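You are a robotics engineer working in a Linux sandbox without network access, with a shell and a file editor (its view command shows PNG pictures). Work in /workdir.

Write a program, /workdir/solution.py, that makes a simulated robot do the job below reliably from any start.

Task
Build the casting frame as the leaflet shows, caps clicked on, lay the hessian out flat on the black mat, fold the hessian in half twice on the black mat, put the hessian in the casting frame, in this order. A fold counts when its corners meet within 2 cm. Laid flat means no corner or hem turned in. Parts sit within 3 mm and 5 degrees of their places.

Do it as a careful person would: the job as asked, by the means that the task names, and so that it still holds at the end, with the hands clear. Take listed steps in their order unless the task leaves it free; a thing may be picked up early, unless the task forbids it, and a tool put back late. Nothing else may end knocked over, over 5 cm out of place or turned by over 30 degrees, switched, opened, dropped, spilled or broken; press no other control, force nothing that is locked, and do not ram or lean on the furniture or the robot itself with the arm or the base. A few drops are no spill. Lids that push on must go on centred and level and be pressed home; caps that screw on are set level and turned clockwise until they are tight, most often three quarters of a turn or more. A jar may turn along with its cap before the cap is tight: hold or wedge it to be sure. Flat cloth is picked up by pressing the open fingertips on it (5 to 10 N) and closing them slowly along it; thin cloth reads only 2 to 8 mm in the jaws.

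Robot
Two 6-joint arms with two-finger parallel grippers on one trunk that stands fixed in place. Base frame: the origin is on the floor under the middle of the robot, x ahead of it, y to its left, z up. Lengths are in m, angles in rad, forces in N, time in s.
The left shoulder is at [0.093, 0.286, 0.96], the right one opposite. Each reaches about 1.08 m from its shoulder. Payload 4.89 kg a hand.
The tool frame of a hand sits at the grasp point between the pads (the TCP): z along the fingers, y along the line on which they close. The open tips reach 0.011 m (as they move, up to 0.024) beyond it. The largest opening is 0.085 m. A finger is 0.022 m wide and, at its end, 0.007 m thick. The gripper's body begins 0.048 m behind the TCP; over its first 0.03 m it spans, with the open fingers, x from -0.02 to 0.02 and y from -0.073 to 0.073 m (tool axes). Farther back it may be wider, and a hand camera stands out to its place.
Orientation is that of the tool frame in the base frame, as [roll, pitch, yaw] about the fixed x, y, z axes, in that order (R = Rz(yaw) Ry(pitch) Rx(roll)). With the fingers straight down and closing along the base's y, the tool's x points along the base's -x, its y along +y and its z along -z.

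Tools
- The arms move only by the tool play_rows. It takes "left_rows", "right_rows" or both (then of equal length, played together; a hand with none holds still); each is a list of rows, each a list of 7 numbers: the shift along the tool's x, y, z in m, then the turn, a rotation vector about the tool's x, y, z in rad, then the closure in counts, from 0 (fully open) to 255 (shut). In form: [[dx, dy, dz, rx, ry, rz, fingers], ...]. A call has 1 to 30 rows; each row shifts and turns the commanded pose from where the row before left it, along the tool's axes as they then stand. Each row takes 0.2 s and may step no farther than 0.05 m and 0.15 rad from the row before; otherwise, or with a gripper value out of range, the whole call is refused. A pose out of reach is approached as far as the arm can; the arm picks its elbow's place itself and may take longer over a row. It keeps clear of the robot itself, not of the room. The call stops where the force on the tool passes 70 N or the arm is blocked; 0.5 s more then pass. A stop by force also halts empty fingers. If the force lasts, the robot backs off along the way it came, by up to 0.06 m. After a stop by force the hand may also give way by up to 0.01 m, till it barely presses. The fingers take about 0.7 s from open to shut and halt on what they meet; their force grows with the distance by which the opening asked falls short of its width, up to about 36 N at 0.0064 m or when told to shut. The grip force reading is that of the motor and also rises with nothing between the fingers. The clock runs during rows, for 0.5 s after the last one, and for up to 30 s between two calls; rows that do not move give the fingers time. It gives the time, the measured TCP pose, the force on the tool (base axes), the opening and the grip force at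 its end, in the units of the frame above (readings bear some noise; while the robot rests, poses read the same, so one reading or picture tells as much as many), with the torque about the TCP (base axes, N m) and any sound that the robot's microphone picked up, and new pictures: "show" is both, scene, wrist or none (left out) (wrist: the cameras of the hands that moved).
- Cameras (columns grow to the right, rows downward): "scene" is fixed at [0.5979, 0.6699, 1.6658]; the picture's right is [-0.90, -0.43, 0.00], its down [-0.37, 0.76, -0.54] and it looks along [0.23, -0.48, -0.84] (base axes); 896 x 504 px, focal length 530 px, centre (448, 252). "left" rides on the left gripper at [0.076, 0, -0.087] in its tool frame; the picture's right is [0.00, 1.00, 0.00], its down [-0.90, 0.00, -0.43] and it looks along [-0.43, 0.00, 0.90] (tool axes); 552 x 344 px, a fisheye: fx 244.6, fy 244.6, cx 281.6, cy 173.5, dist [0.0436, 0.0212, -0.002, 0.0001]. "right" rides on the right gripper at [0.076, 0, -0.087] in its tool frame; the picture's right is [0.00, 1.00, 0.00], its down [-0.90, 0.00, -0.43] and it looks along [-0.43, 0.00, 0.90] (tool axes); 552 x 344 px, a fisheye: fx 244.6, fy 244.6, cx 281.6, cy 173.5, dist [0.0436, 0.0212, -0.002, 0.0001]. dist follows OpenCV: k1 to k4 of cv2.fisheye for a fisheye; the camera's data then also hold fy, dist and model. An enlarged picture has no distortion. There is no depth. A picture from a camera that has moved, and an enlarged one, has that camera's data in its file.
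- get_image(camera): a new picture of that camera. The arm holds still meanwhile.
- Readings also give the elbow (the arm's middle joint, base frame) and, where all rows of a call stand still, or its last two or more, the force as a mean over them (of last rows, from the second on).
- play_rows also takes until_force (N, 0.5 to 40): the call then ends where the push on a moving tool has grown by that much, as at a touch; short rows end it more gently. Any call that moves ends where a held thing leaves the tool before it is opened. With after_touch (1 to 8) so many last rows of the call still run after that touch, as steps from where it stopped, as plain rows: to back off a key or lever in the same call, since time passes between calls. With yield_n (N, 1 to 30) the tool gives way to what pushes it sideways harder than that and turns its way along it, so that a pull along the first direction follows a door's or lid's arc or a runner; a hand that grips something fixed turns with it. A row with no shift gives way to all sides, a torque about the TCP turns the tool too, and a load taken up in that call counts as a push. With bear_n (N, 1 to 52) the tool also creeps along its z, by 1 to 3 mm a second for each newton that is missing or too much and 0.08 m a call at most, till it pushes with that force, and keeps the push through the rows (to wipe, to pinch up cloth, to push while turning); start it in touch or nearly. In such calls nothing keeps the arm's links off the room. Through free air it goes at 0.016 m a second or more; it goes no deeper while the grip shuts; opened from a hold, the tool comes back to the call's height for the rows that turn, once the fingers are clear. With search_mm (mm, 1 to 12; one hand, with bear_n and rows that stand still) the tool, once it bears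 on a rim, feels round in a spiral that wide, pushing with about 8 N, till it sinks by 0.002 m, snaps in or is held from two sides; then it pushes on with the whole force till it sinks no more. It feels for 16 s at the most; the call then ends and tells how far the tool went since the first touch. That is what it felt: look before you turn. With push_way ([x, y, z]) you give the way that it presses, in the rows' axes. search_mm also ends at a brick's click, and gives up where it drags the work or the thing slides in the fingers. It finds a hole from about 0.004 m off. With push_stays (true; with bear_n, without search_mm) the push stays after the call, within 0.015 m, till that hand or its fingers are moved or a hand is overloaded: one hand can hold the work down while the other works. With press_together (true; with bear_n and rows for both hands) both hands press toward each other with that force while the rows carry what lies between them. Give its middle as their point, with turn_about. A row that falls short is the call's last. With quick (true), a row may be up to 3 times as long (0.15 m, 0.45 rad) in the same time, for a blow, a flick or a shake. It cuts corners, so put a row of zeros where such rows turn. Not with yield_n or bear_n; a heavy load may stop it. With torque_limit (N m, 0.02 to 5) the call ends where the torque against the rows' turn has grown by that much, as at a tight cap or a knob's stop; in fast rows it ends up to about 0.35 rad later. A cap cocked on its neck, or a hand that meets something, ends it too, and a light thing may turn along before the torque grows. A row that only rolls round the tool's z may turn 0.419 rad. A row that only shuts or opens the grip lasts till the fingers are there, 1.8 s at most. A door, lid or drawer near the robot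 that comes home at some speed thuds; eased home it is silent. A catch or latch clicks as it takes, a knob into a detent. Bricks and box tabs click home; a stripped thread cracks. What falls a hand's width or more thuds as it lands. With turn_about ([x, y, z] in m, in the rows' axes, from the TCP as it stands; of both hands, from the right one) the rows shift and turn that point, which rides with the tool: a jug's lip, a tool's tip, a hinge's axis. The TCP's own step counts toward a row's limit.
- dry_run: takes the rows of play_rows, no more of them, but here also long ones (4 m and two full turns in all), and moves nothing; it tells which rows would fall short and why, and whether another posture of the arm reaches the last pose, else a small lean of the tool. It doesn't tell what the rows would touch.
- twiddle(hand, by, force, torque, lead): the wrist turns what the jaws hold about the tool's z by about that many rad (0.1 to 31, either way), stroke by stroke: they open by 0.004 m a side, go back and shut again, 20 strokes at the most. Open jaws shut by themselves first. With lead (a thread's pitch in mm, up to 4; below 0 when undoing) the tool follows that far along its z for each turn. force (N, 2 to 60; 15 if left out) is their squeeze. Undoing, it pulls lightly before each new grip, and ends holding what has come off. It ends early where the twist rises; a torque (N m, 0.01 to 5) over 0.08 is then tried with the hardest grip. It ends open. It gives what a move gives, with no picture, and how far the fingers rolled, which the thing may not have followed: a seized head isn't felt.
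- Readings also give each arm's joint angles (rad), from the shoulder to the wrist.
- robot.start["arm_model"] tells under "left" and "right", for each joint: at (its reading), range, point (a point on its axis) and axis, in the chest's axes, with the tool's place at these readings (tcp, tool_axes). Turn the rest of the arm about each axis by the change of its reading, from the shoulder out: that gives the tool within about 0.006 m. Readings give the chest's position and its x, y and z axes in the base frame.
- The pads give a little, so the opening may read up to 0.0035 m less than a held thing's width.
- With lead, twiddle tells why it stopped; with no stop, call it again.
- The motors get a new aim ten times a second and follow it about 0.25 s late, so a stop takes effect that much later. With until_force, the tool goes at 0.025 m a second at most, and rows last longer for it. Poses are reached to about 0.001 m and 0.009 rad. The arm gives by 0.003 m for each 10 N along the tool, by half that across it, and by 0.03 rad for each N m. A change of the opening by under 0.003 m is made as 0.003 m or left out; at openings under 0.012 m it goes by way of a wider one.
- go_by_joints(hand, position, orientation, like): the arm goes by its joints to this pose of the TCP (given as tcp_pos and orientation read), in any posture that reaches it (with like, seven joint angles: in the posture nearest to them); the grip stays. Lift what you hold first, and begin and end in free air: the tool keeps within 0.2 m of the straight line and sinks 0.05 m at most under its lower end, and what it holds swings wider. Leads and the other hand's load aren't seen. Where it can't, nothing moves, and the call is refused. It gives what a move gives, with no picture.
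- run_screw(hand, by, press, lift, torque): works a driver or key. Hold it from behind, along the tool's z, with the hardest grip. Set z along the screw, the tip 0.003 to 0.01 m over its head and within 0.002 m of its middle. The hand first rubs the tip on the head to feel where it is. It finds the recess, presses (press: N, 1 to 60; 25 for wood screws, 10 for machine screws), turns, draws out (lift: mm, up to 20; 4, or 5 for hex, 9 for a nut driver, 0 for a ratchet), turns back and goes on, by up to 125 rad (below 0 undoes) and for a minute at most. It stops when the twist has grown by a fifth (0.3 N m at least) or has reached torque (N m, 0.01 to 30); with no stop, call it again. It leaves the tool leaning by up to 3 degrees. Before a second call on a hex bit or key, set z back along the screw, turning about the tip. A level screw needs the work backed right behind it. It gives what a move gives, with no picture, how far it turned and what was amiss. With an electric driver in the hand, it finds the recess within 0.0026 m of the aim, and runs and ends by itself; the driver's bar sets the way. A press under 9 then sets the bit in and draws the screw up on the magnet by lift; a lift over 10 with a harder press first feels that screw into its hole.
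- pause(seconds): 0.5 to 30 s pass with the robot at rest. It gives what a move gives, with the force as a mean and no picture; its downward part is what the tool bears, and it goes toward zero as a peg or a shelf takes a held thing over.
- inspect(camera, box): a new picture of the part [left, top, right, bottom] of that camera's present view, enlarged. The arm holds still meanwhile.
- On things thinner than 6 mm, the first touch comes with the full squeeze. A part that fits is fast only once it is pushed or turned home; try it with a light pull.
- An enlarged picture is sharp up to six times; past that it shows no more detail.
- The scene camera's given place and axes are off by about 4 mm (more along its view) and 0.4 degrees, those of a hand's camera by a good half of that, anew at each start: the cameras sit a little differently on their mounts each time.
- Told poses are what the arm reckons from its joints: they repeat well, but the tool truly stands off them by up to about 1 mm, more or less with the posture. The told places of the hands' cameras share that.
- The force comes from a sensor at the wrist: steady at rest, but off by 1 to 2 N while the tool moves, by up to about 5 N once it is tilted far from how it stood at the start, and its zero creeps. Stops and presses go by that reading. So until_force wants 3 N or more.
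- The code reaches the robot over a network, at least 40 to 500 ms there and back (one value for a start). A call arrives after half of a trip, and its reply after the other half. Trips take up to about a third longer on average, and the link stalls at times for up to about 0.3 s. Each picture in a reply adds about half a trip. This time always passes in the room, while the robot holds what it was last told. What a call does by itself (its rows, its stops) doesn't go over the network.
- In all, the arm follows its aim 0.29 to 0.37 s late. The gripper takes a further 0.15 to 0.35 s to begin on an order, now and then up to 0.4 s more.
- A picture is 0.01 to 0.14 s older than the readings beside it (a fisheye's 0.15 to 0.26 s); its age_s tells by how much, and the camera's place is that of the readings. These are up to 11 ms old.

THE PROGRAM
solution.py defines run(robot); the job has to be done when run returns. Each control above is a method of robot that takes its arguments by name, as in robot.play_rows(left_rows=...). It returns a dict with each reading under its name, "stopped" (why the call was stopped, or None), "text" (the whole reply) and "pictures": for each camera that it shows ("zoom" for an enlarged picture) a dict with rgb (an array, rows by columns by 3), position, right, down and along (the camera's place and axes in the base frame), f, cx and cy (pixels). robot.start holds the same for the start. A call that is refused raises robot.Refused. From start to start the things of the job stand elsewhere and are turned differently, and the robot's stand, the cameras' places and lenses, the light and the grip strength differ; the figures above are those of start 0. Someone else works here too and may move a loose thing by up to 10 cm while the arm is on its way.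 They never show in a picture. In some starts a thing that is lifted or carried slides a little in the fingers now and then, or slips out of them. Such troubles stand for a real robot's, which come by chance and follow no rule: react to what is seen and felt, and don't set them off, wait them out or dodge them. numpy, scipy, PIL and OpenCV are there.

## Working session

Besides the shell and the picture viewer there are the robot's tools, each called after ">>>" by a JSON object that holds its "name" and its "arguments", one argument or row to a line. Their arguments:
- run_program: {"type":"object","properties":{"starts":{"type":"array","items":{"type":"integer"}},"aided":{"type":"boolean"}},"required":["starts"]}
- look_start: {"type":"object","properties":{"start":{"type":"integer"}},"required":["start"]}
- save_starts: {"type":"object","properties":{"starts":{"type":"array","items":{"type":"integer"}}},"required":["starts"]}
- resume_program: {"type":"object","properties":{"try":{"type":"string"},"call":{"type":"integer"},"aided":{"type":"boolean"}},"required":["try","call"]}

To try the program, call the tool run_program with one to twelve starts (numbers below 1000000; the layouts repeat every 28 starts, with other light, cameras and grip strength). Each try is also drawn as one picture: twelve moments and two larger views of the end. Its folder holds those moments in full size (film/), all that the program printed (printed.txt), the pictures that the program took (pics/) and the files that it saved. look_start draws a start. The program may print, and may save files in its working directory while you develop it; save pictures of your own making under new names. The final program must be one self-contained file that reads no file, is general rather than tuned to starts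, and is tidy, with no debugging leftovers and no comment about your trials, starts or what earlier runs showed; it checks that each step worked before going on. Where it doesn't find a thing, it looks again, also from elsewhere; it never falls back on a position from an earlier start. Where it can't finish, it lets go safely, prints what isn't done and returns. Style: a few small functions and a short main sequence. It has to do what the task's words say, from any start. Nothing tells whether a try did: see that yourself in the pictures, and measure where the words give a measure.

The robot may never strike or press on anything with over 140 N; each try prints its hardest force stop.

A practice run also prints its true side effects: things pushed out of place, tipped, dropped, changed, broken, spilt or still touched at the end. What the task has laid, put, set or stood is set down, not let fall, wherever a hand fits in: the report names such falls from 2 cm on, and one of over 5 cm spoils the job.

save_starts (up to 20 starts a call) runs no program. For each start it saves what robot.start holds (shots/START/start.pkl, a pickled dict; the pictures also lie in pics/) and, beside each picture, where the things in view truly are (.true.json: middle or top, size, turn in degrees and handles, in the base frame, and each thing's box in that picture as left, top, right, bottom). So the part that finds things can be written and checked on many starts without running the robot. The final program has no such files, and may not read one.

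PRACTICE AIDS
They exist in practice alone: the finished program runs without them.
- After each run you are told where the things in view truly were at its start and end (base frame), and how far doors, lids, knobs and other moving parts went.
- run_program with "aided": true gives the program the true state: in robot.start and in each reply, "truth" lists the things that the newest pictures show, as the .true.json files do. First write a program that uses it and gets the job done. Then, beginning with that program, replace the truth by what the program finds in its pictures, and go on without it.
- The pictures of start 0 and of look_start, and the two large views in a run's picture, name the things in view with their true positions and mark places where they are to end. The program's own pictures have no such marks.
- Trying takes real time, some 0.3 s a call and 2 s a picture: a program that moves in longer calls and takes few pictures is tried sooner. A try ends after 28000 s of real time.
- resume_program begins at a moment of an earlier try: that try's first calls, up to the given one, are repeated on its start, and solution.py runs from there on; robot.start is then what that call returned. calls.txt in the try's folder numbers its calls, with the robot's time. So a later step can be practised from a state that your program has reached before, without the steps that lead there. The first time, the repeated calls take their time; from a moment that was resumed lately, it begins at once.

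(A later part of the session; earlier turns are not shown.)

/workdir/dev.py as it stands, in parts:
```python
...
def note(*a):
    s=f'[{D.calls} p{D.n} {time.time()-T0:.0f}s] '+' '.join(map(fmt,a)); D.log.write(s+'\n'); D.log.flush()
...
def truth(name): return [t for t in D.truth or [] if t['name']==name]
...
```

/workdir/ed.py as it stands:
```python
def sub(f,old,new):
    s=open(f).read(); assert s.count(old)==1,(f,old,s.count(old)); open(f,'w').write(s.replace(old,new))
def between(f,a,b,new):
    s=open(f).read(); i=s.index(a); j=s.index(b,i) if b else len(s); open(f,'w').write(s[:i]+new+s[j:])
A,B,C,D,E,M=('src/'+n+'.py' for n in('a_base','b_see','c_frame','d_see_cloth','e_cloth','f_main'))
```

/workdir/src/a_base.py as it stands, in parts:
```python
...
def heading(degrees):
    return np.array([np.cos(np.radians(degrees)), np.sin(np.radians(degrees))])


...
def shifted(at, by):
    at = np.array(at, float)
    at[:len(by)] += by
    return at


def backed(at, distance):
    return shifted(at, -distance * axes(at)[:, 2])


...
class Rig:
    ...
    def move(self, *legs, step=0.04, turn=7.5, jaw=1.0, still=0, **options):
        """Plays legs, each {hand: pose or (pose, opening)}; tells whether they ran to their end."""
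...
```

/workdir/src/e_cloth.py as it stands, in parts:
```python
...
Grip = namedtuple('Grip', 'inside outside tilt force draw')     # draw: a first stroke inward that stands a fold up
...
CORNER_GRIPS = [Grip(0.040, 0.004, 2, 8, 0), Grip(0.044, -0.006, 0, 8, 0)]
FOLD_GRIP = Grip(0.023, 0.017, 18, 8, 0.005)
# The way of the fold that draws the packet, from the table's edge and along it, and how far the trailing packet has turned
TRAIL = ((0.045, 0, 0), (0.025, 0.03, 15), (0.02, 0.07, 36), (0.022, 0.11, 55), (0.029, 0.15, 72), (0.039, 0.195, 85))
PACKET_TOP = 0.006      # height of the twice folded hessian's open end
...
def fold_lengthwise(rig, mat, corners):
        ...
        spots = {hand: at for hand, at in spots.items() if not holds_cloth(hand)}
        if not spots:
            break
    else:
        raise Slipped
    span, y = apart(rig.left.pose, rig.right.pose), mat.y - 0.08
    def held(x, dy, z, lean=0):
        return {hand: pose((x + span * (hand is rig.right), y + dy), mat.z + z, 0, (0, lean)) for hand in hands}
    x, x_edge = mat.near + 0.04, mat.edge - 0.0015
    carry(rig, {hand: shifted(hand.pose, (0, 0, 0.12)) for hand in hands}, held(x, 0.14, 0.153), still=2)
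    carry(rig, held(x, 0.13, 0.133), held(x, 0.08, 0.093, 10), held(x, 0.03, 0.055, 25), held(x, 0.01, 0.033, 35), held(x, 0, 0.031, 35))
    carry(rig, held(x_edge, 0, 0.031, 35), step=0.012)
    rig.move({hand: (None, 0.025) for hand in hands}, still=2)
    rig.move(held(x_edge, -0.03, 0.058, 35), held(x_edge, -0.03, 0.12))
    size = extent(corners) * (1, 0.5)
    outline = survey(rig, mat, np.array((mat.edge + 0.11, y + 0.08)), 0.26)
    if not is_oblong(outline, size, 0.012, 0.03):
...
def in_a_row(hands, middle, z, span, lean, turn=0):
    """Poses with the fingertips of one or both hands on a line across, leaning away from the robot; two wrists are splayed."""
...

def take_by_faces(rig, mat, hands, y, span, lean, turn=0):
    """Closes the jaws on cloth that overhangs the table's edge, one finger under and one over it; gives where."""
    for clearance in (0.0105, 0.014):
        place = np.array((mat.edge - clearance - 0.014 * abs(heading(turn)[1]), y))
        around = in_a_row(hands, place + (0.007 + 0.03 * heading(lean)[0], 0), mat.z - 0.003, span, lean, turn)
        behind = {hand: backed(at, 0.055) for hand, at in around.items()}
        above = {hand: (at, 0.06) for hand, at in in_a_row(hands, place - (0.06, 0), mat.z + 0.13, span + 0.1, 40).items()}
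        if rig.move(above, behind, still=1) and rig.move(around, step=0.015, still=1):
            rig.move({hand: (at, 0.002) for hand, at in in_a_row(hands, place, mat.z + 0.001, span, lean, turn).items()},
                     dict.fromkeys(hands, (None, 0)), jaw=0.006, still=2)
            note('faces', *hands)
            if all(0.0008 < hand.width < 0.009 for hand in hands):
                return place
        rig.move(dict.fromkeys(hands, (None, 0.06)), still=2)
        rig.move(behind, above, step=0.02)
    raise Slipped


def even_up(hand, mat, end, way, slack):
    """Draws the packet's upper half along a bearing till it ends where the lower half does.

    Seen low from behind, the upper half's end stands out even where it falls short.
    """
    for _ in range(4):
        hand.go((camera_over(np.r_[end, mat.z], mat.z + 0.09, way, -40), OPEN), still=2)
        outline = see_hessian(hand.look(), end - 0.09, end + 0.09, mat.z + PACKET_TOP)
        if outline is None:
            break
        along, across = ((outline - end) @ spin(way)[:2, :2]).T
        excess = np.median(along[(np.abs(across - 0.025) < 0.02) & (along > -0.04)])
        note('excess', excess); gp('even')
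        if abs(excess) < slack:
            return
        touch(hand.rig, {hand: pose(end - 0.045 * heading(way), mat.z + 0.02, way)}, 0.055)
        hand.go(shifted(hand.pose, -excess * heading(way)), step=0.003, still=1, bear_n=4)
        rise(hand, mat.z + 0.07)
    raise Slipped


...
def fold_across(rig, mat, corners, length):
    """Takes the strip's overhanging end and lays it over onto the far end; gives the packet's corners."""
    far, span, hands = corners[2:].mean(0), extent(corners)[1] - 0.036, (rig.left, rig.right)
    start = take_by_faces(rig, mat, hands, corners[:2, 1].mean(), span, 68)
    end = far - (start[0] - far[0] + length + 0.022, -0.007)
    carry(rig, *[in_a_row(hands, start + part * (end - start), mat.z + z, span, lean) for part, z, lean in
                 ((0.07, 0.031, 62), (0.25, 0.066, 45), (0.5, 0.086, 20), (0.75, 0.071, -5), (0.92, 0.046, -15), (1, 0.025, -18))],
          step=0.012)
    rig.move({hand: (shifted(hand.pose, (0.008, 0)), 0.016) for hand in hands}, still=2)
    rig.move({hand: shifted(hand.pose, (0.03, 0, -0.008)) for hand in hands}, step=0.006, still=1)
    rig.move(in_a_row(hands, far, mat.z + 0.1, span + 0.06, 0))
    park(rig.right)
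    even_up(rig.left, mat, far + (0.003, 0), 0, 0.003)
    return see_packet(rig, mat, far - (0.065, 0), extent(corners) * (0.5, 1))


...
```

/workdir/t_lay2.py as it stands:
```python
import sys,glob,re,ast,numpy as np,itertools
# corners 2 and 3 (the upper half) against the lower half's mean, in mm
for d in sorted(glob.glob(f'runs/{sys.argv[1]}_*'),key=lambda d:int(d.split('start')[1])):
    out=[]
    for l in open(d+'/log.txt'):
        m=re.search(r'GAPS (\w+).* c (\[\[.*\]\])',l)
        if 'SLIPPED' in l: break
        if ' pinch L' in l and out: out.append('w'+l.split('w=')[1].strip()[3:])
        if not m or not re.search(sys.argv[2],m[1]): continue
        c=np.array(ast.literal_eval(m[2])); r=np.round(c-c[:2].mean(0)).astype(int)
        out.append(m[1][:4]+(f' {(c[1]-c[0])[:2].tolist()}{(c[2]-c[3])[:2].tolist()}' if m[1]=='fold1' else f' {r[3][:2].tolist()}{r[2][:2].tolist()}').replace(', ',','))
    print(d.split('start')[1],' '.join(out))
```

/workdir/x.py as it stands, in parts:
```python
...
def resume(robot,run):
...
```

>>> {"name": "run_program", "arguments": {
  "starts": [121,124,125,128,129,130,131,132],
  "aided": true
}}

```text
start 121: the program ran to its end; ended at 1268 s after 561 calls; force stops 0; side effects: none; picture: runs/124_start121/film.png
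truly, at the start (base frame, m): long fence middle [0.958, 0.301, 0.758], turned -90.0 degrees; short fence middle [0.987, 0.039, 0.758], turned -95.0 degrees; long fence middle [0.993, 0.302, 0.758], turned -90.0 degrees; short fence middle [1.03, 0.02, 0.758], turned -90.0 degrees; pin cap middle [0.662, 0.451, 0.749], turned 19.0 degrees; pin cap middle [0.716, 0.491, 0.749], turned 28.0 degrees; pin cap middle [0.801, 0.481, 0.749], turned -32.0 degrees; pin cap middle [0.843, 0.459, 0.749], turned 21.0 degrees; hessian middle [0.782, -0.016, 0.759], its own corners [[0.764, 0.093, 0.743], [0.796, -0.004, 0.743], [0.867, -0.114, 0.743], [0.679, -0.031, 0.743]], 35% lying open; black mat top [0.785, -0.015, 0.742], turned -90.0 degrees; casting frame top [0.77, 0.305, 0.761], turned -90.0 degrees; red peg middle [0.79, -0.26, 0.748], turned -95.0 degrees
truly, at the end (base frame, m): long fence middle [0.771, 0.211, 0.776], turned 0.0 degrees; short fence middle [0.661, 0.304, 0.776], turned -90.0 degrees; long fence middle [0.769, 0.398, 0.776], turned 0.0 degrees; short fence middle [0.879, 0.304, 0.776], turned -90.0 degrees; pin cap middle [0.878, 0.212, 0.803], turned 21.0 degrees; pin cap middle [0.878, 0.398, 0.803], turned 30.0 degrees; pin cap middle [0.662, 0.212, 0.803], turned -30.0 degrees; pin cap middle [0.662, 0.398, 0.803], turned 23.0 degrees; hessian middle [0.692, -0.03, 0.74], its own corners [[0.828, 0.029, 0.744], [0.829, 0.028, 0.743], [0.59, 0.03, 0.708], [0.58, 0.028, 0.708]], 50% lying open; black mat top [0.785, -0.015, 0.742], turned -90.0 degrees; casting frame top [0.77, 0.305, 0.761], turned -90.0 degrees; red peg middle [0.79, -0.26, 0.748], turned -95.0 degrees; yellow peg middle [0.85, -0.26, 0.748], turned -86.0 degrees; grey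 t-shirt middle [0.894, -0.53, 0.742], its own corners (two of the hem, then the upper outer ends) [[0.634, -0.712, 0.742], [0.634, -0.348, 0.743], [1.021, -0.255, 0.743], [1.021, -0.805, 0.743]], the middle of its top edge [1.118, -0.53, 0.742], 100% lying open
Not done: lay out and fold the hessian and put it in the frame (the hessian kept slipping).

start 124: the program ran to its end; ended at 952 s after 478 calls; force stops 0; side effects: none; picture: runs/124_start124/film.png
truly, at the start (base frame, m): long fence middle [0.939, 0.346, 0.758], turned -89.0 degrees; short fence middle [0.985, 0.018, 0.758], turned -95.0 degrees; long fence middle [1.008, 0.295, 0.758], turned -93.0 degrees; short fence middle [1.032, 0.027, 0.758], turned -90.0 degrees; pin cap middle [0.633, 0.465, 0.749], turned 22.0 degrees; pin cap middle [0.685, 0.471, 0.749], turned 23.0 degrees; pin cap middle [0.752, 0.497, 0.749], turned -32.0 degrees; pin cap middle [0.793, 0.481, 0.749], turned 14.0 degrees; hessian middle [0.782, -0.016, 0.759], its own corners [[0.764, 0.093, 0.743], [0.796, -0.004, 0.743], [0.867, -0.114, 0.743], [0.679, -0.031, 0.743]], 35% lying open; black mat top [0.785, -0.015, 0.742], turned -90.0 degrees; casting frame top [0.77, 0.305, 0.761], turned -90.0 degrees; red peg middle [0.79, -0.26, 0.748], turned -95.0 degrees; yellow peg middle [0.85, -0.26, 0.748], turned -86.0 degrees
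truly, at the end (base frame, m): long fence middle [0.77, 0.211, 0.776], turned 0.0 degrees; short fence middle [0.662, 0.304, 0.776], turned -90.0 degrees; long fence middle [0.77, 0.399, 0.776], turned 0.0 degrees; short fence middle [0.879, 0.305, 0.776], turned -90.0 degrees; pin cap middle [0.878, 0.212, 0.803], turned 22.0 degrees; pin cap middle [0.878, 0.398, 0.803], turned 23.0 degrees; pin cap middle [0.662, 0.398, 0.803], turned -29.0 degrees; pin cap middle [0.662, 0.212, 0.803], turned 16.0 degrees; hessian middle [0.772, 0.304, 0.766], its own corners [[0.707, 0.366, 0.763], [0.708, 0.368, 0.762], [0.719, 0.367, 0.776], [0.717, 0.369, 0.773]], 27% lying open; black mat top [0.785, -0.015, 0.742], turned -90.0 degrees; casting frame top [0.77, 0.305, 0.761], turned -90.0 degrees; red peg middle [0.79, -0.26, 0.748], turned -95.0 degrees; yellow peg middle [0.85, -0.26, 0.748], turned -86.0 degrees; grey t-shirt middle [0.894, -0.53, 0.742], its own corners (two of the hem, then the upper outer ends) [[0.634, -0.712, 0.742], [0.634, -0.348, 0.743], [1.021, -0.255, 0.743], [1.021, -0.805, 0.743]], the middle of its top edge [1.118, -0.53, 0.742], 100% lying open

start 125: the program ran to its end; ended at 1150 s after 611 calls; force stops 0; side effects: none; picture: runs/124_start125/film.png
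truly, at the start (base frame, m): long fence middle [0.953, 0.307, 0.758], turned -92.0 degrees; short fence middle [0.992, 0.048, 0.758], turned -92.0 degrees; long fence middle [1.035, 0.297, 0.758], turned -90.0 degrees; short fence middle [1.031, 0.048, 0.758], turned -90.0 degrees; pin cap middle [0.64, 0.452, 0.749], turned 11.0 degrees; pin cap middle [0.809, 0.508, 0.749], turned 4.0 degrees; pin cap middle [0.789, 0.464, 0.749], turned -32.0 degrees; pin cap middle [0.95, 0.473, 0.749], turned -7.0 degrees; hessian middle [0.782, -0.016, 0.759], its own corners [[0.764, 0.093, 0.743], [0.796, -0.004, 0.743], [0.867, -0.114, 0.743], [0.679, -0.031, 0.743]], 35% lying open; black mat top [0.785, -0.015, 0.742], turned -90.0 degrees; casting frame top [0.77, 0.305, 0.761], turned -90.0 degrees; red peg middle [0.79, -0.26, 0.748], turned -95.0 degrees
truly, at the end (base frame, m): long fence middle [0.771, 0.211, 0.776], turned 0.0 degrees; short fence middle [0.661, 0.305, 0.776], turned -90.0 degrees; long fence middle [0.769, 0.398, 0.776], turned 0.0 degrees; short fence middle [0.879, 0.306, 0.776], turned -90.0 degrees; pin cap middle [0.878, 0.212, 0.803], turned 11.0 degrees; pin cap middle [0.662, 0.212, 0.803], turned 5.0 degrees; pin cap middle [0.878, 0.398, 0.803], turned -30.0 degrees; pin cap middle [0.662, 0.398, 0.803], turned -8.0 degrees; hessian middle [0.762, 0.306, 0.765], its own corners [[0.699, 0.371, 0.764], [0.7, 0.369, 0.762], [0.693, 0.352, 0.771], [0.701, 0.37, 0.774]], 27% lying open; black mat top [0.785, -0.015, 0.742], turned -90.0 degrees; casting frame top [0.77, 0.305, 0.761], turned -90.0 degrees; red peg middle [0.79, -0.26, 0.748], turned -95.0 degrees; yellow peg middle [0.85, -0.26, 0.748], turned -86.0 degrees; grey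 t-shirt middle [0.894, -0.53, 0.742], its own corners (two of the hem, then the upper outer ends) [[0.634, -0.712, 0.742], [0.634, -0.348, 0.743], [1.021, -0.255, 0.743], [1.021, -0.805, 0.743]], the middle of its top edge [1.118, -0.53, 0.742], 100% lying open

start 128: the program ran to its end; ended at 864 s after 458 calls; force stops 0; side effects: none; picture: runs/124_start128/film.png
truly, at the start (base frame, m): long fence middle [0.928, 0.333, 0.758], turned -89.0 degrees; short fence middle [0.991, 0.029, 0.758], turned -89.0 degrees; long fence middle [1.004, 0.333, 0.758], turned -87.0 degrees; short fence middle [1.029, 0.067, 0.758], turned -91.0 degrees; pin cap middle [0.641, 0.483, 0.749], turned 8.0 degrees; pin cap middle [0.718, 0.5, 0.749], turned 37.0 degrees; pin cap middle [0.794, 0.508, 0.749], turned -12.0 degrees; pin cap middle [0.749, 0.458, 0.749], turned 3.0 degrees; hessian middle [0.782, -0.016, 0.759], its own corners [[0.764, 0.093, 0.743], [0.796, -0.004, 0.743], [0.867, -0.114, 0.743], [0.679, -0.031, 0.743]], 35% lying open; black mat top [0.785, -0.015, 0.742], turned -90.0 degrees; casting frame top [0.77, 0.305, 0.761], turned -90.0 degrees; red peg middle [0.79, -0.26, 0.748], turned -95.0 degrees; yellow peg middle [0.85, -0.26, 0.748], turned -86.0 degrees
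truly, at the end (base frame, m): long fence middle [0.771, 0.212, 0.776], turned 0.0 degrees; short fence middle [0.661, 0.306, 0.776], turned -90.0 degrees; long fence middle [0.77, 0.399, 0.776], turned 0.0 degrees; short fence middle [0.879, 0.305, 0.776], turned -90.0 degrees; pin cap middle [0.878, 0.212, 0.803], turned 11.0 degrees; pin cap middle [0.878, 0.398, 0.803], turned 35.0 degrees; pin cap middle [0.662, 0.398, 0.803], turned -12.0 degrees; pin cap middle [0.662, 0.212, 0.803], turned 10.0 degrees; hessian middle [0.774, 0.304, 0.765], its own corners [[0.708, 0.367, 0.764], [0.709, 0.364, 0.762], [0.722, 0.366, 0.774], [0.721, 0.374, 0.77]], 27% lying open; black mat top [0.785, -0.015, 0.742], turned -90.0 degrees; casting frame top [0.77, 0.305, 0.761], turned -90.0 degrees; red peg middle [0.79, -0.26, 0.748], turned -95.0 degrees; yellow peg middle [0.85, -0.26, 0.748], turned -86.0 degrees; grey t-shirt middle [0.894, -0.53, 0.742], its own corners (two of the hem, then the upper outer ends) [[0.634, -0.712, 0.742], [0.634, -0.348, 0.743], [1.021, -0.255, 0.743], [1.021, -0.805, 0.743]], the middle of its top edge [1.118, -0.53, 0.742], 100% lying open

start 129: the program ran to its end; ended at 946 s after 488 calls; force stops 0; side effects: none; picture: runs/124_start129/film.png
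truly, at the start (base frame, m): long fence middle [0.949, 0.314, 0.758], turned -84.0 degrees; short fence middle [0.975, 0.011, 0.758], turned -89.0 degrees; long fence middle [1.011, 0.283, 0.758], turned -86.0 degrees; short fence middle [1.015, 0.007, 0.758], turned -91.0 degrees; pin cap middle [0.715, 0.455, 0.749], turned 14.0 degrees; pin cap middle [0.709, 0.494, 0.749], turned -10.0 degrees; pin cap middle [0.794, 0.461, 0.749], turned 19.0 degrees; pin cap middle [0.879, 0.46, 0.749], turned 15.0 degrees; hessian middle [0.782, -0.016, 0.759], its own corners [[0.764, 0.093, 0.743], [0.796, -0.004, 0.743], [0.867, -0.114, 0.743], [0.679, -0.031, 0.743]], 35% lying open; black mat top [0.785, -0.015, 0.742], turned -90.0 degrees; casting frame top [0.77, 0.305, 0.761], turned -90.0 degrees; red peg middle [0.79, -0.26, 0.748], turned -95.0 degrees
truly, at the end (base frame, m): long fence middle [0.771, 0.211, 0.776], turned 0.0 degrees; short fence middle [0.661, 0.305, 0.776], turned -90.0 degrees; long fence middle [0.77, 0.399, 0.776], turned 0.0 degrees; short fence middle [0.879, 0.306, 0.776], turned -90.0 degrees; pin cap middle [0.878, 0.398, 0.803], turned 15.0 degrees; pin cap middle [0.878, 0.212, 0.803], turned -10.0 degrees; pin cap middle [0.662, 0.212, 0.803], turned 30.0 degrees; pin cap middle [0.662, 0.398, 0.803], turned 15.0 degrees; hessian middle [0.771, 0.305, 0.765], its own corners [[0.711, 0.37, 0.764], [0.712, 0.369, 0.762], [0.715, 0.366, 0.775], [0.712, 0.373, 0.77]], 26% lying open; black mat top [0.785, -0.015, 0.742], turned -90.0 degrees; casting frame top [0.77, 0.305, 0.761], turned -90.0 degrees; red peg middle [0.79, -0.26, 0.748], turned -95.0 degrees; yellow peg middle [0.85, -0.26, 0.748], turned -86.0 degrees;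 grey t-shirt middle [0.894, -0.53, 0.742], its own corners (two of the hem, then the upper outer ends) [[0.634, -0.712, 0.742], [0.634, -0.348, 0.743], [1.021, -0.255, 0.743], [1.021, -0.805, 0.743]], the middle of its top edge [1.118, -0.53, 0.742], 100% lying open

start 130: the program ran to its end; ended at 938 s after 534 calls; force stops 0; side effects: none; picture: runs/124_start130/film.png
truly, at the start (base frame, m): long fence middle [0.949, 0.306, 0.758], turned -91.0 degrees; short fence middle [0.989, 0.013, 0.758], turned -94.0 degrees; long fence middle [0.997, 0.288, 0.758], turned -88.0 degrees; short fence middle [1.03, 0.02, 0.758], turned -90.0 degrees; pin cap middle [0.652, 0.47, 0.749], turned -31.0 degrees; pin cap middle [0.696, 0.483, 0.749], turned 19.0 degrees; pin cap middle [0.737, 0.486, 0.749], turned 19.0 degrees; pin cap middle [0.904, 0.493, 0.749], turned 20.0 degrees; hessian middle [0.782, -0.016, 0.759], its own corners [[0.764, 0.093, 0.743], [0.796, -0.004, 0.743], [0.867, -0.114, 0.743], [0.679, -0.031, 0.743]], 35% lying open; black mat top [0.785, -0.015, 0.742], turned -90.0 degrees; casting frame top [0.77, 0.305, 0.761], turned -90.0 degrees; red peg middle [0.79, -0.26, 0.748], turned -95.0 degrees; yellow peg middle [0.85, -0.26, 0.748], turned -86.0 degrees
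truly, at the end (base frame, m): long fence middle [0.77, 0.211, 0.776], turned 0.0 degrees; short fence middle [0.662, 0.306, 0.776], turned -90.0 degrees; long fence middle [0.769, 0.398, 0.776], turned 0.0 degrees; short fence middle [0.879, 0.306, 0.776], turned -90.0 degrees; pin cap middle [0.878, 0.212, 0.803], turned -30.0 degrees; pin cap middle [0.878, 0.398, 0.803], turned 20.0 degrees; pin cap middle [0.662, 0.212, 0.803], turned 24.0 degrees; pin cap middle [0.662, 0.398, 0.803], turned 22.0 degrees; hessian middle [0.772, 0.305, 0.765], its own corners [[0.709, 0.368, 0.763], [0.71, 0.366, 0.762], [0.715, 0.368, 0.774], [0.715, 0.372, 0.772]], 25% lying open; black mat top [0.785, -0.015, 0.742], turned -90.0 degrees; casting frame top [0.77, 0.305, 0.761], turned -90.0 degrees; red peg middle [0.79, -0.26, 0.748], turned -95.0 degrees; yellow peg middle [0.85, -0.26, 0.748], turned -86.0 degrees; grey t-shirt middle [0.894, -0.53, 0.742], its own corners (two of the hem, then the upper outer ends) [[0.634, -0.712, 0.742], [0.634, -0.348, 0.743], [1.021, -0.255, 0.743], [1.021, -0.805, 0.743]], the middle of its top edge [1.118, -0.53, 0.742], 100% lying open

start 131: the program ran to its end; ended at 874 s after 490 calls; force stops 0; side effects: none; picture: runs/124_start131/film.png
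truly, at the start (base frame, m): long fence middle [0.94, 0.294, 0.758], turned -90.0 degrees; short fence middle [0.98, 0.031, 0.758], turned -89.0 degrees; long fence middle [1.012, 0.315, 0.758], turned -87.0 degrees; short fence middle [1.023, 0.041, 0.758], turned -91.0 degrees; pin cap middle [0.8, 0.502, 0.749], turned 1.0 degrees; pin cap middle [0.718, 0.467, 0.749], turned 28.0 degrees; pin cap middle [0.817, 0.454, 0.749], turned -4.0 degrees; pin cap middle [0.769, 0.462, 0.749], turned 18.0 degrees; hessian middle [0.782, -0.016, 0.759], its own corners [[0.764, 0.093, 0.743], [0.796, -0.004, 0.743], [0.867, -0.114, 0.743], [0.679, -0.031, 0.743]], 35% lying open; black mat top [0.785, -0.015, 0.742], turned -90.0 degrees; casting frame top [0.77, 0.305, 0.761], turned -90.0 degrees; red peg middle [0.79, -0.26, 0.748], turned -95.0 degrees
truly, at the end (base frame, m): long fence middle [0.771, 0.211, 0.776], turned 0.0 degrees; short fence middle [0.661, 0.305, 0.776], turned -90.0 degrees; long fence middle [0.77, 0.399, 0.776], turned 0.0 degrees; short fence middle [0.879, 0.305, 0.776], turned -90.0 degrees; pin cap middle [0.878, 0.212, 0.803], turned 1.0 degrees; pin cap middle [0.878, 0.398, 0.803], turned 28.0 degrees; pin cap middle [0.662, 0.398, 0.803], turned -4.0 degrees; pin cap middle [0.662, 0.212, 0.803], turned 21.0 degrees; hessian middle [0.767, 0.3, 0.766], its own corners [[0.702, 0.361, 0.764], [0.703, 0.36, 0.762], [0.717, 0.371, 0.773], [0.715, 0.368, 0.77]], 27% lying open; black mat top [0.785, -0.015, 0.742], turned -90.0 degrees; casting frame top [0.77, 0.305, 0.761], turned -90.0 degrees; red peg middle [0.79, -0.26, 0.748], turned -95.0 degrees; yellow peg middle [0.85, -0.26, 0.748], turned -86.0 degrees; grey t-shirt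 middle [0.894, -0.53, 0.742], its own corners (two of the hem, then the upper outer ends) [[0.634, -0.712, 0.742], [0.634, -0.348, 0.743], [1.021, -0.255, 0.743], [1.021, -0.805, 0.743]], the middle of its top edge [1.118, -0.53, 0.742], 100% lying open

start 132: the program ran to its end; ended at 879 s after 425 calls; force stops 0; side effects: none; picture: runs/124_start132/film.png
truly, at the start (base frame, m): long fence middle [0.943, 0.307, 0.758], turned -85.0 degrees; short fence middle [0.982, 0.033, 0.758], turned -92.0 degrees; long fence middle [1.016, 0.297, 0.758], turned -94.0 degrees; short fence middle [1.03, 0.02, 0.758], turned -90.0 degrees; pin cap middle [0.726, 0.473, 0.749], turned -5.0 degrees; pin cap middle [0.664, 0.466, 0.749], turned -34.0 degrees; pin cap middle [0.803, 0.48, 0.749], turned -33.0 degrees; pin cap middle [0.958, 0.467, 0.749], turned -16.0 degrees; hessian middle [0.782, -0.016, 0.759], its own corners [[0.764, 0.093, 0.743], [0.796, -0.004, 0.743], [0.867, -0.114, 0.743], [0.679, -0.031, 0.743]], 35% lying open; black mat top [0.785, -0.015, 0.742], turned -90.0 degrees; casting frame top [0.77, 0.305, 0.761], turned -90.0 degrees; red peg middle [0.79, -0.26, 0.748], turned -95.0 degrees; yellow peg middle [0.85, -0.26, 0.748], turned -86.0 degrees
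truly, at the end (base frame, m): long fence middle [0.771, 0.211, 0.776], turned 0.0 degrees; short fence middle [0.662, 0.306, 0.776], turned -90.0 degrees; long fence middle [0.771, 0.399, 0.776], turned 0.0 degrees; short fence middle [0.879, 0.304, 0.776], turned -90.0 degrees; pin cap middle [0.878, 0.398, 0.803], turned -7.0 degrees; pin cap middle [0.878, 0.212, 0.803], turned -30.0 degrees; pin cap middle [0.662, 0.212, 0.803], turned -30.0 degrees; pin cap middle [0.662, 0.398, 0.803], turned -18.0 degrees; hessian middle [0.686, -0.034, 0.74], its own corners [[0.82, 0.027, 0.744], [0.823, 0.022, 0.743], [0.582, 0.027, 0.705], [0.578, 0.024, 0.704]], 45% lying open; black mat top [0.785, -0.015, 0.742], turned -90.0 degrees; casting frame top [0.77, 0.305, 0.761], turned -90.0 degrees; red peg middle [0.79, -0.26, 0.748], turned -95.0 degrees; yellow peg middle [0.85, -0.26, 0.748], turned -86.0 degrees; grey t-shirt middle [0.894, -0.53, 0.742], its own corners (two of the hem, then the upper outer ends) [[0.634, -0.712, 0.742], [0.634, -0.348, 0.743], [1.021, -0.255, 0.743], [1.021, -0.805, 0.743]], the middle of its top edge [1.118, -0.53, 0.742], 100% lying open
Not done: lay out and fold the hessian and put it in the frame (the hessian kept slipping).
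```

```bash
cd /workdir; python3 t_lay2.py 124 'fold2|pinched|released|gripped|frame' | cut -c1-260; for s in 121 132; do grep -A7 "GAPS flat" runs/124_start$s/log.txt | cut -c1-230; grep -c "GAPS lay" runs/124_start$s/log.txt; done; for d in runs/124_*; do echo $d $(grep "GAPS fold1" $d/log.txt | cut -d' ' -f4-) $(grep -h "faces" $d/log.txt | grep -o "w=[0-9.]*") $(grep -h excess $d/log.txt | cut -d' ' -f5); done
```

```text
121 
124 fold [4,1][0,0] w044 pinc [10,1][8,0] rele [-4,1][-3,-2] grip [1,0][0,-4] fram [10,2][12,0]
125 fold [2,6][-2,7] w064 pinc [4,6][-8,12] rele [-12,-1][-20,-18] grip [-3,0][-16,-20] fram [2,0][-6,-18]
128 fold [10,-2][2,-2] w052 pinc [14,-2][8,-2] rele [2,6][1,-1] grip [4,6][3,0] fram [12,8][14,0]
129 fold [3,8][-3,7] w049 pinc [8,9][2,8] rele [-7,2][-7,-4] grip [-5,2][-5,-4] fram [0,4][4,-4]
130 fold [6,3][2,4] w048 pinc [11,5][7,5] rele [-4,4][-6,0] grip [-2,4][-4,0] fram [6,5][6,1]
131 fold [8,-2][6,0] w051 pinc [6,0][6,0] rele [-2,6][-2,8] grip [3,6][3,8] fram [12,8][14,10]
132 
[530 p64 1168s] GAPS flat  c [[909, 89, 743], [916, -168, 743], [640, -172, 743], [632, 82, 743]] 1.0000 0.7480
[537 p64 1207s] pinch L[ 0.6619 -0.0434  0.7678][ 1.1 -0.2 -0.1] F[-0.7, -0.1, 1.2] T[0.0, -0.13, 0.03] w=0.0023 R[ 0.8853 -0.0384  0.7669][ 1.1  0.  -0.1] F[-0.9, 1.2, 3.7] T[-0.15, -0.1, -0.01] w=0.0029
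[547 p65 1255s] survey [ 0.7038 -0.0315] [([[0.844, 0.026, 0.745], [0.844, 0.025, 0.743], [0.573, 0.032, 0.727], [0.57, 0.032, 0.731]], 0.53, 0.749)]
[547 p65 1255s] oblong [[ 0.5635  0.0384] [ 0.5668 -0.0943] [ 0.8409 -0.0997] [ 0.8444  0.0295]] [0.2776 0.131 ] 0.9848 0.0094 0.0020
[547 p65 1255s] GAPS fold1 01:2 23:5 c [[844, 26, 745], [844, 25, 743], [573, 32, 727], [570, 32, 731]] 0.5300 0.7490
[550 p65 1269s] faces L[0.5582 0.0242 0.7522][-98.2  67.  -15.4] F[3.0, 0.0, 3.5] T[0.08, 0.35, 0.04] w=0.0029 R[ 0.5587 -0.0809  0.7524][98.2 66.7 15.5] F[-0.3, 1.9, -0.6] T[-0.08, -0.07, -0.2] w=0.0136
[555 p65 1293s] faces L[0.5545 0.0242 0.7517][-98.   66.9 -15.1] F[3.0, -0.2, 3.2] T[0.13, 0.6, 0.02] w=0.0128 R[ 0.554  -0.0812  0.7523][98.1 66.7 15.5] F[-0.2, 1.9, -0.8] T[-0.05, -0.1, -0.21] w=0.0
[557 p65 1302s] SLIPPED aceback (most recent call last):  File "/workdir/core.py", line 1402, in fold_into_frame    packet = fold_across(rig, mat, strip, HESSIAN[np.abs(HESSIAN - extent(flat)[0]).argmin()])  File "/workdir/core.py
1
[394 p40 794s] GAPS flat  c [[909, 98, 743], [918, -157, 743], [643, -166, 743], [633, 88, 743]] 1.0000 0.7500
[401 p40 840s] pinch L[ 0.6626 -0.0383  0.768 ][ 1.6 -0.3 -0.1] F[-0.7, 0.2, 2.3] T[-0.11, -0.15, -0.03] w=0.0029 R[ 0.8857 -0.0311  0.7682][ 2.   0.1 -0.2] F[1.5, -0.2, 2.8] T[0.03, 0.03, 0.01] w=0.0032
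[411 p41 903s] survey [ 0.7038 -0.0336] [([[0.844, 0.026, 0.745], [0.843, 0.025, 0.743], [0.572, 0.028, 0.728], [0.568, 0.029, 0.734]], 0.53, 0.749)]
[411 p41 903s] oblong [[ 0.5656  0.0338] [ 0.566  -0.0971] [ 0.8424 -0.1011] [ 0.8424  0.0282]] [0.2766 0.1301] 0.9932 0.0058 0.0029
[411 p41 903s] GAPS fold1 01:2 23:7 c [[844, 26, 745], [843, 25, 743], [572, 28, 728], [568, 29, 734]] 0.5300 0.7490
[414 p41 921s] faces L[0.5573 0.0205 0.7505][-98.2  66.7 -15.2] F[1.5, 2.5, 0.4] T[-0.08, 0.12, -0.37] w=0.012 R[ 0.5568 -0.0831  0.7521][98.2 66.8 15.5] F[-1.5, -2.9, 3.1] T[0.18, 0.0, 0.35] w=0.0029
[419 p41 967s] faces L[0.5542 0.0194 0.7513][-98.2  67.  -15.2] F[2.1, 3.4, 0.6] T[-0.11, 0.23, -0.53] w=0.0021 R[ 0.5537 -0.0844  0.7507][98.1 66.9 15.4] F[-1.1, -2.9, 0.5] T[0.16, 0.05, 0.34] w=0.0
[421 p41 975s] SLIPPED aceback (most recent call last):  File "/workdir/core.py", line 1402, in fold_into_frame    packet = fold_across(rig, mat, strip, HESSIAN[np.abs(HESSIAN - extent(flat)[0]).argmin()])  File "/workdir/core.py"
1
runs/124_start121 GAPS fold1 01:2 23:5 c [[844, 26, 745], [844, 25, 743], [573, 32, 727], [570, 32, 731]] 0.5300 0.7490 w=0.0029 w=0.0136 w=0.0128 w=0.0
runs/124_start124 GAPS fold1 01:2 23:7 c [[846, 22, 745], [846, 20, 743], [576, 28, 728], [571, 28, 733]] 0.5200 0.7510 w=0.0027 w=0.0031 w=0.0041 -0.0044 -0.0004 -0.0007
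runs/124_start125 GAPS fold1 01:3 23:1 c [[846, 22, 744], [845, 19, 743], [571, 27, 733], [570, 28, 734]] 0.5200 0.7510 w=0.0023 w=0.0029 w=0.004 -0.0039 -0.0032 -0.0018 0.0045
runs/124_start128 GAPS fold1 01:3 23:3 c [[845, 23, 745], [843, 22, 743], [571, 29, 732], [569, 28, 735]] 0.5200 0.7510 w=0.0029 w=0.0023 w=0.0044 -0.0060 -0.0009 -0.0036
runs/124_start129 GAPS fold1 01:2 23:8 c [[843, 23, 744], [844, 21, 743], [577, 27, 726], [570, 28, 730]] 0.5100 0.7530 w=0.0032 w=0.0032 w=0.004 -0.0039 -0.0031 -0.0025 -0.0056
runs/124_start130 GAPS fold1 01:2 23:2 c [[844, 24, 744], [845, 22, 743], [571, 30, 732], [569, 29, 733]] 0.5300 0.7500 w=0.0024 w=0.0029 w=0.004 -0.0043 -0.0023 -0.0014
runs/124_start131 GAPS fold1 01:2 23:3 c [[844, 23, 744], [845, 21, 743], [571, 29, 732], [569, 28, 734]] 0.5200 0.7500 w=0.0027 w=0.0024 w=0.0041 -0.0011 -0.0037
runs/124_start132 GAPS fold1 01:2 23:7 c [[844, 26, 745], [843, 25, 743], [572, 28, 728], [568, 29, 734]] 0.5300 0.7490 w=0.012 w=0.0029 w=0.0021 w=0.0
```

```bash
cd /workdir; grep -n "GAPS fold1" runs/115_start116/log.txt | cut -c1-60; sed -n 84,92p runs/115_start116/calls.txt; python3 - <<'EOF'
from ed import *
between(E,"def take_by_faces(","def even_up(",'''def take_by_faces(rig, mat, hands, y, span, lean, turn=0):
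    """Closes the jaws on cloth that overhangs the table's edge, one finger under and one over it; gives where.

    The lower finger draws back as it rises, so that it swings the drooping hem out and does not meet it edge on.
    """
    place = np.array((mat.edge - 0.009 - 0.014 * abs(heading(turn)[1]), y))
    def jaws(out, z, opening):
        middle = place + (opening * (0.1 + heading(lean)[0] / 2) - out, 0)
        return {hand: (at, opening) for hand, at in in_a_row(hands, middle, mat.z + z, span, lean, turn).items()}
    around = jaws(0.001, -0.003, 0.06)
    behind = {hand: backed(at, 0.055) for hand, (at, _) in around.items()}
    above = {hand: (at, 0.06) for hand, at in in_a_row(hands, place - (0.06, 0), mat.z + 0.13, span + 0.1, 40).items()}
    if rig.move(above, behind, still=1) and rig.move(around, step=0.015, still=1):
        for _ in range(3):
            rig.move(jaws(0.002, 0, 0.04), jaws(0.008, 0.008, 0.02), jaw=0.006, still=1)
            rig.move(jaws(0, 0.005, 0.014), jaws(0, 0.001, 0), step=0.003, jaw=0.005, still=3)
            note('faces', *hands)
            if all(0.0008 < hand.width < 0.009 for hand in hands):
                return place
    rig.move(dict.fromkeys(hands, (None, 0.03)), still=2)
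    rig.move(behind, above, step=0.02)
    raise Slipped


''')
sub(E,"mat.edge - 0.0015","mat.edge + 0.0005")
sub(E,"FOLD_GRIP = Grip(0.023, 0.017, 18, 8, 0.005)","FOLD_GRIP = Grip(0.021, 0.017, 20, 7, 0.005)")
sub(E,"length + 0.022, -0.007)","length + 0.021, -0.009)")
sub(E,"(0.022, 0.11, 55), (0.029, 0.15, 72), (0.039, 0.195, 85))","(0.023, 0.11, 55), (0.03, 0.15, 72), (0.04, 0.195, 85))")
EOF
python3 mk.py; grep -n "def between" -A6 ed.py; grep -c "def even_up" src/e_cloth.py
cat > solution.py <<'EOF'
import sys; sys.path.insert(0,'/workdir')
from xv import *
def old(rig, mat, hands, y, span, lean, clearance=0.009):
    place = np.array((mat.edge - clearance, y))
    around = in_a_row(hands, place + (0.007 + 0.03 * heading(lean)[0], 0), mat.z - 0.003, span, lean)
    behind = {hand: backed(at, 0.055) for hand, at in around.items()}
    above = {hand: (at, 0.06) for hand, at in in_a_row(hands, place - (0.06, 0), mat.z + 0.13, span + 0.1, 40).items()}
    rig.move(above, behind, still=1) and rig.move(around, step=0.015, still=1)
    rig.move({hand: (at, 0.002) for hand, at in in_a_row(hands, place, mat.z + 0.001, span, lean).items()}, dict.fromkeys(hands, (None, 0)), jaw=0.006, still=2)
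    note('faces', *hands)
def run(robot):
    g,L,R,F,mat=resume(robot,'115'); H=(L,R)
    def cs(t):
        g.robot.get_image(camera='scene'); c=np.round(np.array(truth('hessian')[0]['own_corners'])*1000).astype(int); print(t,c[0,0],c[2:,[0,2]].tolist(),'w',L.width,R.width)
    for pull in (0.003,0.003,0.003,0.003,0):
        cs('before')
        try: take_by_faces(g,mat,H,-0.034,0.094,68)
        except Slipped: cs('FAILED'); return
        cs('  new')
        g.move({h:shifted(h.pose,(-pull,0,0.002)) for h in H},step=0.002,still=1)
        g.move(dict.fromkeys(H,(None,0.02)),still=2); g.move({h:backed(h.pose,0.05) for h in H},step=0.01,still=2)
EOF
```

```text
27:[87 p16 437s] GAPS fold1 01:2 23:9 c [[846, 22, 744], [84
84 184.2 s play_rows
85 186.9 s play_rows
86 189.0 s play_rows
87 189.1 s inspect
88 193.7 s play_rows
89 195.4 s play_rows
90 199.1 s play_rows
91 205.8 s play_rows
92 206.7 s play_rows
3:def between(f,a,b,new):
4-    s=open(f).read(); i=s.index(a); j=s.index(b,i) if b else len(s); open(f,'w').write(s[:i]+new+s[j:])
5-A,B,C,D,E,M=('src/'+n+'.py' for n in('a_base','b_see','c_frame','d_see_cloth','e_cloth','f_main'))
1
```

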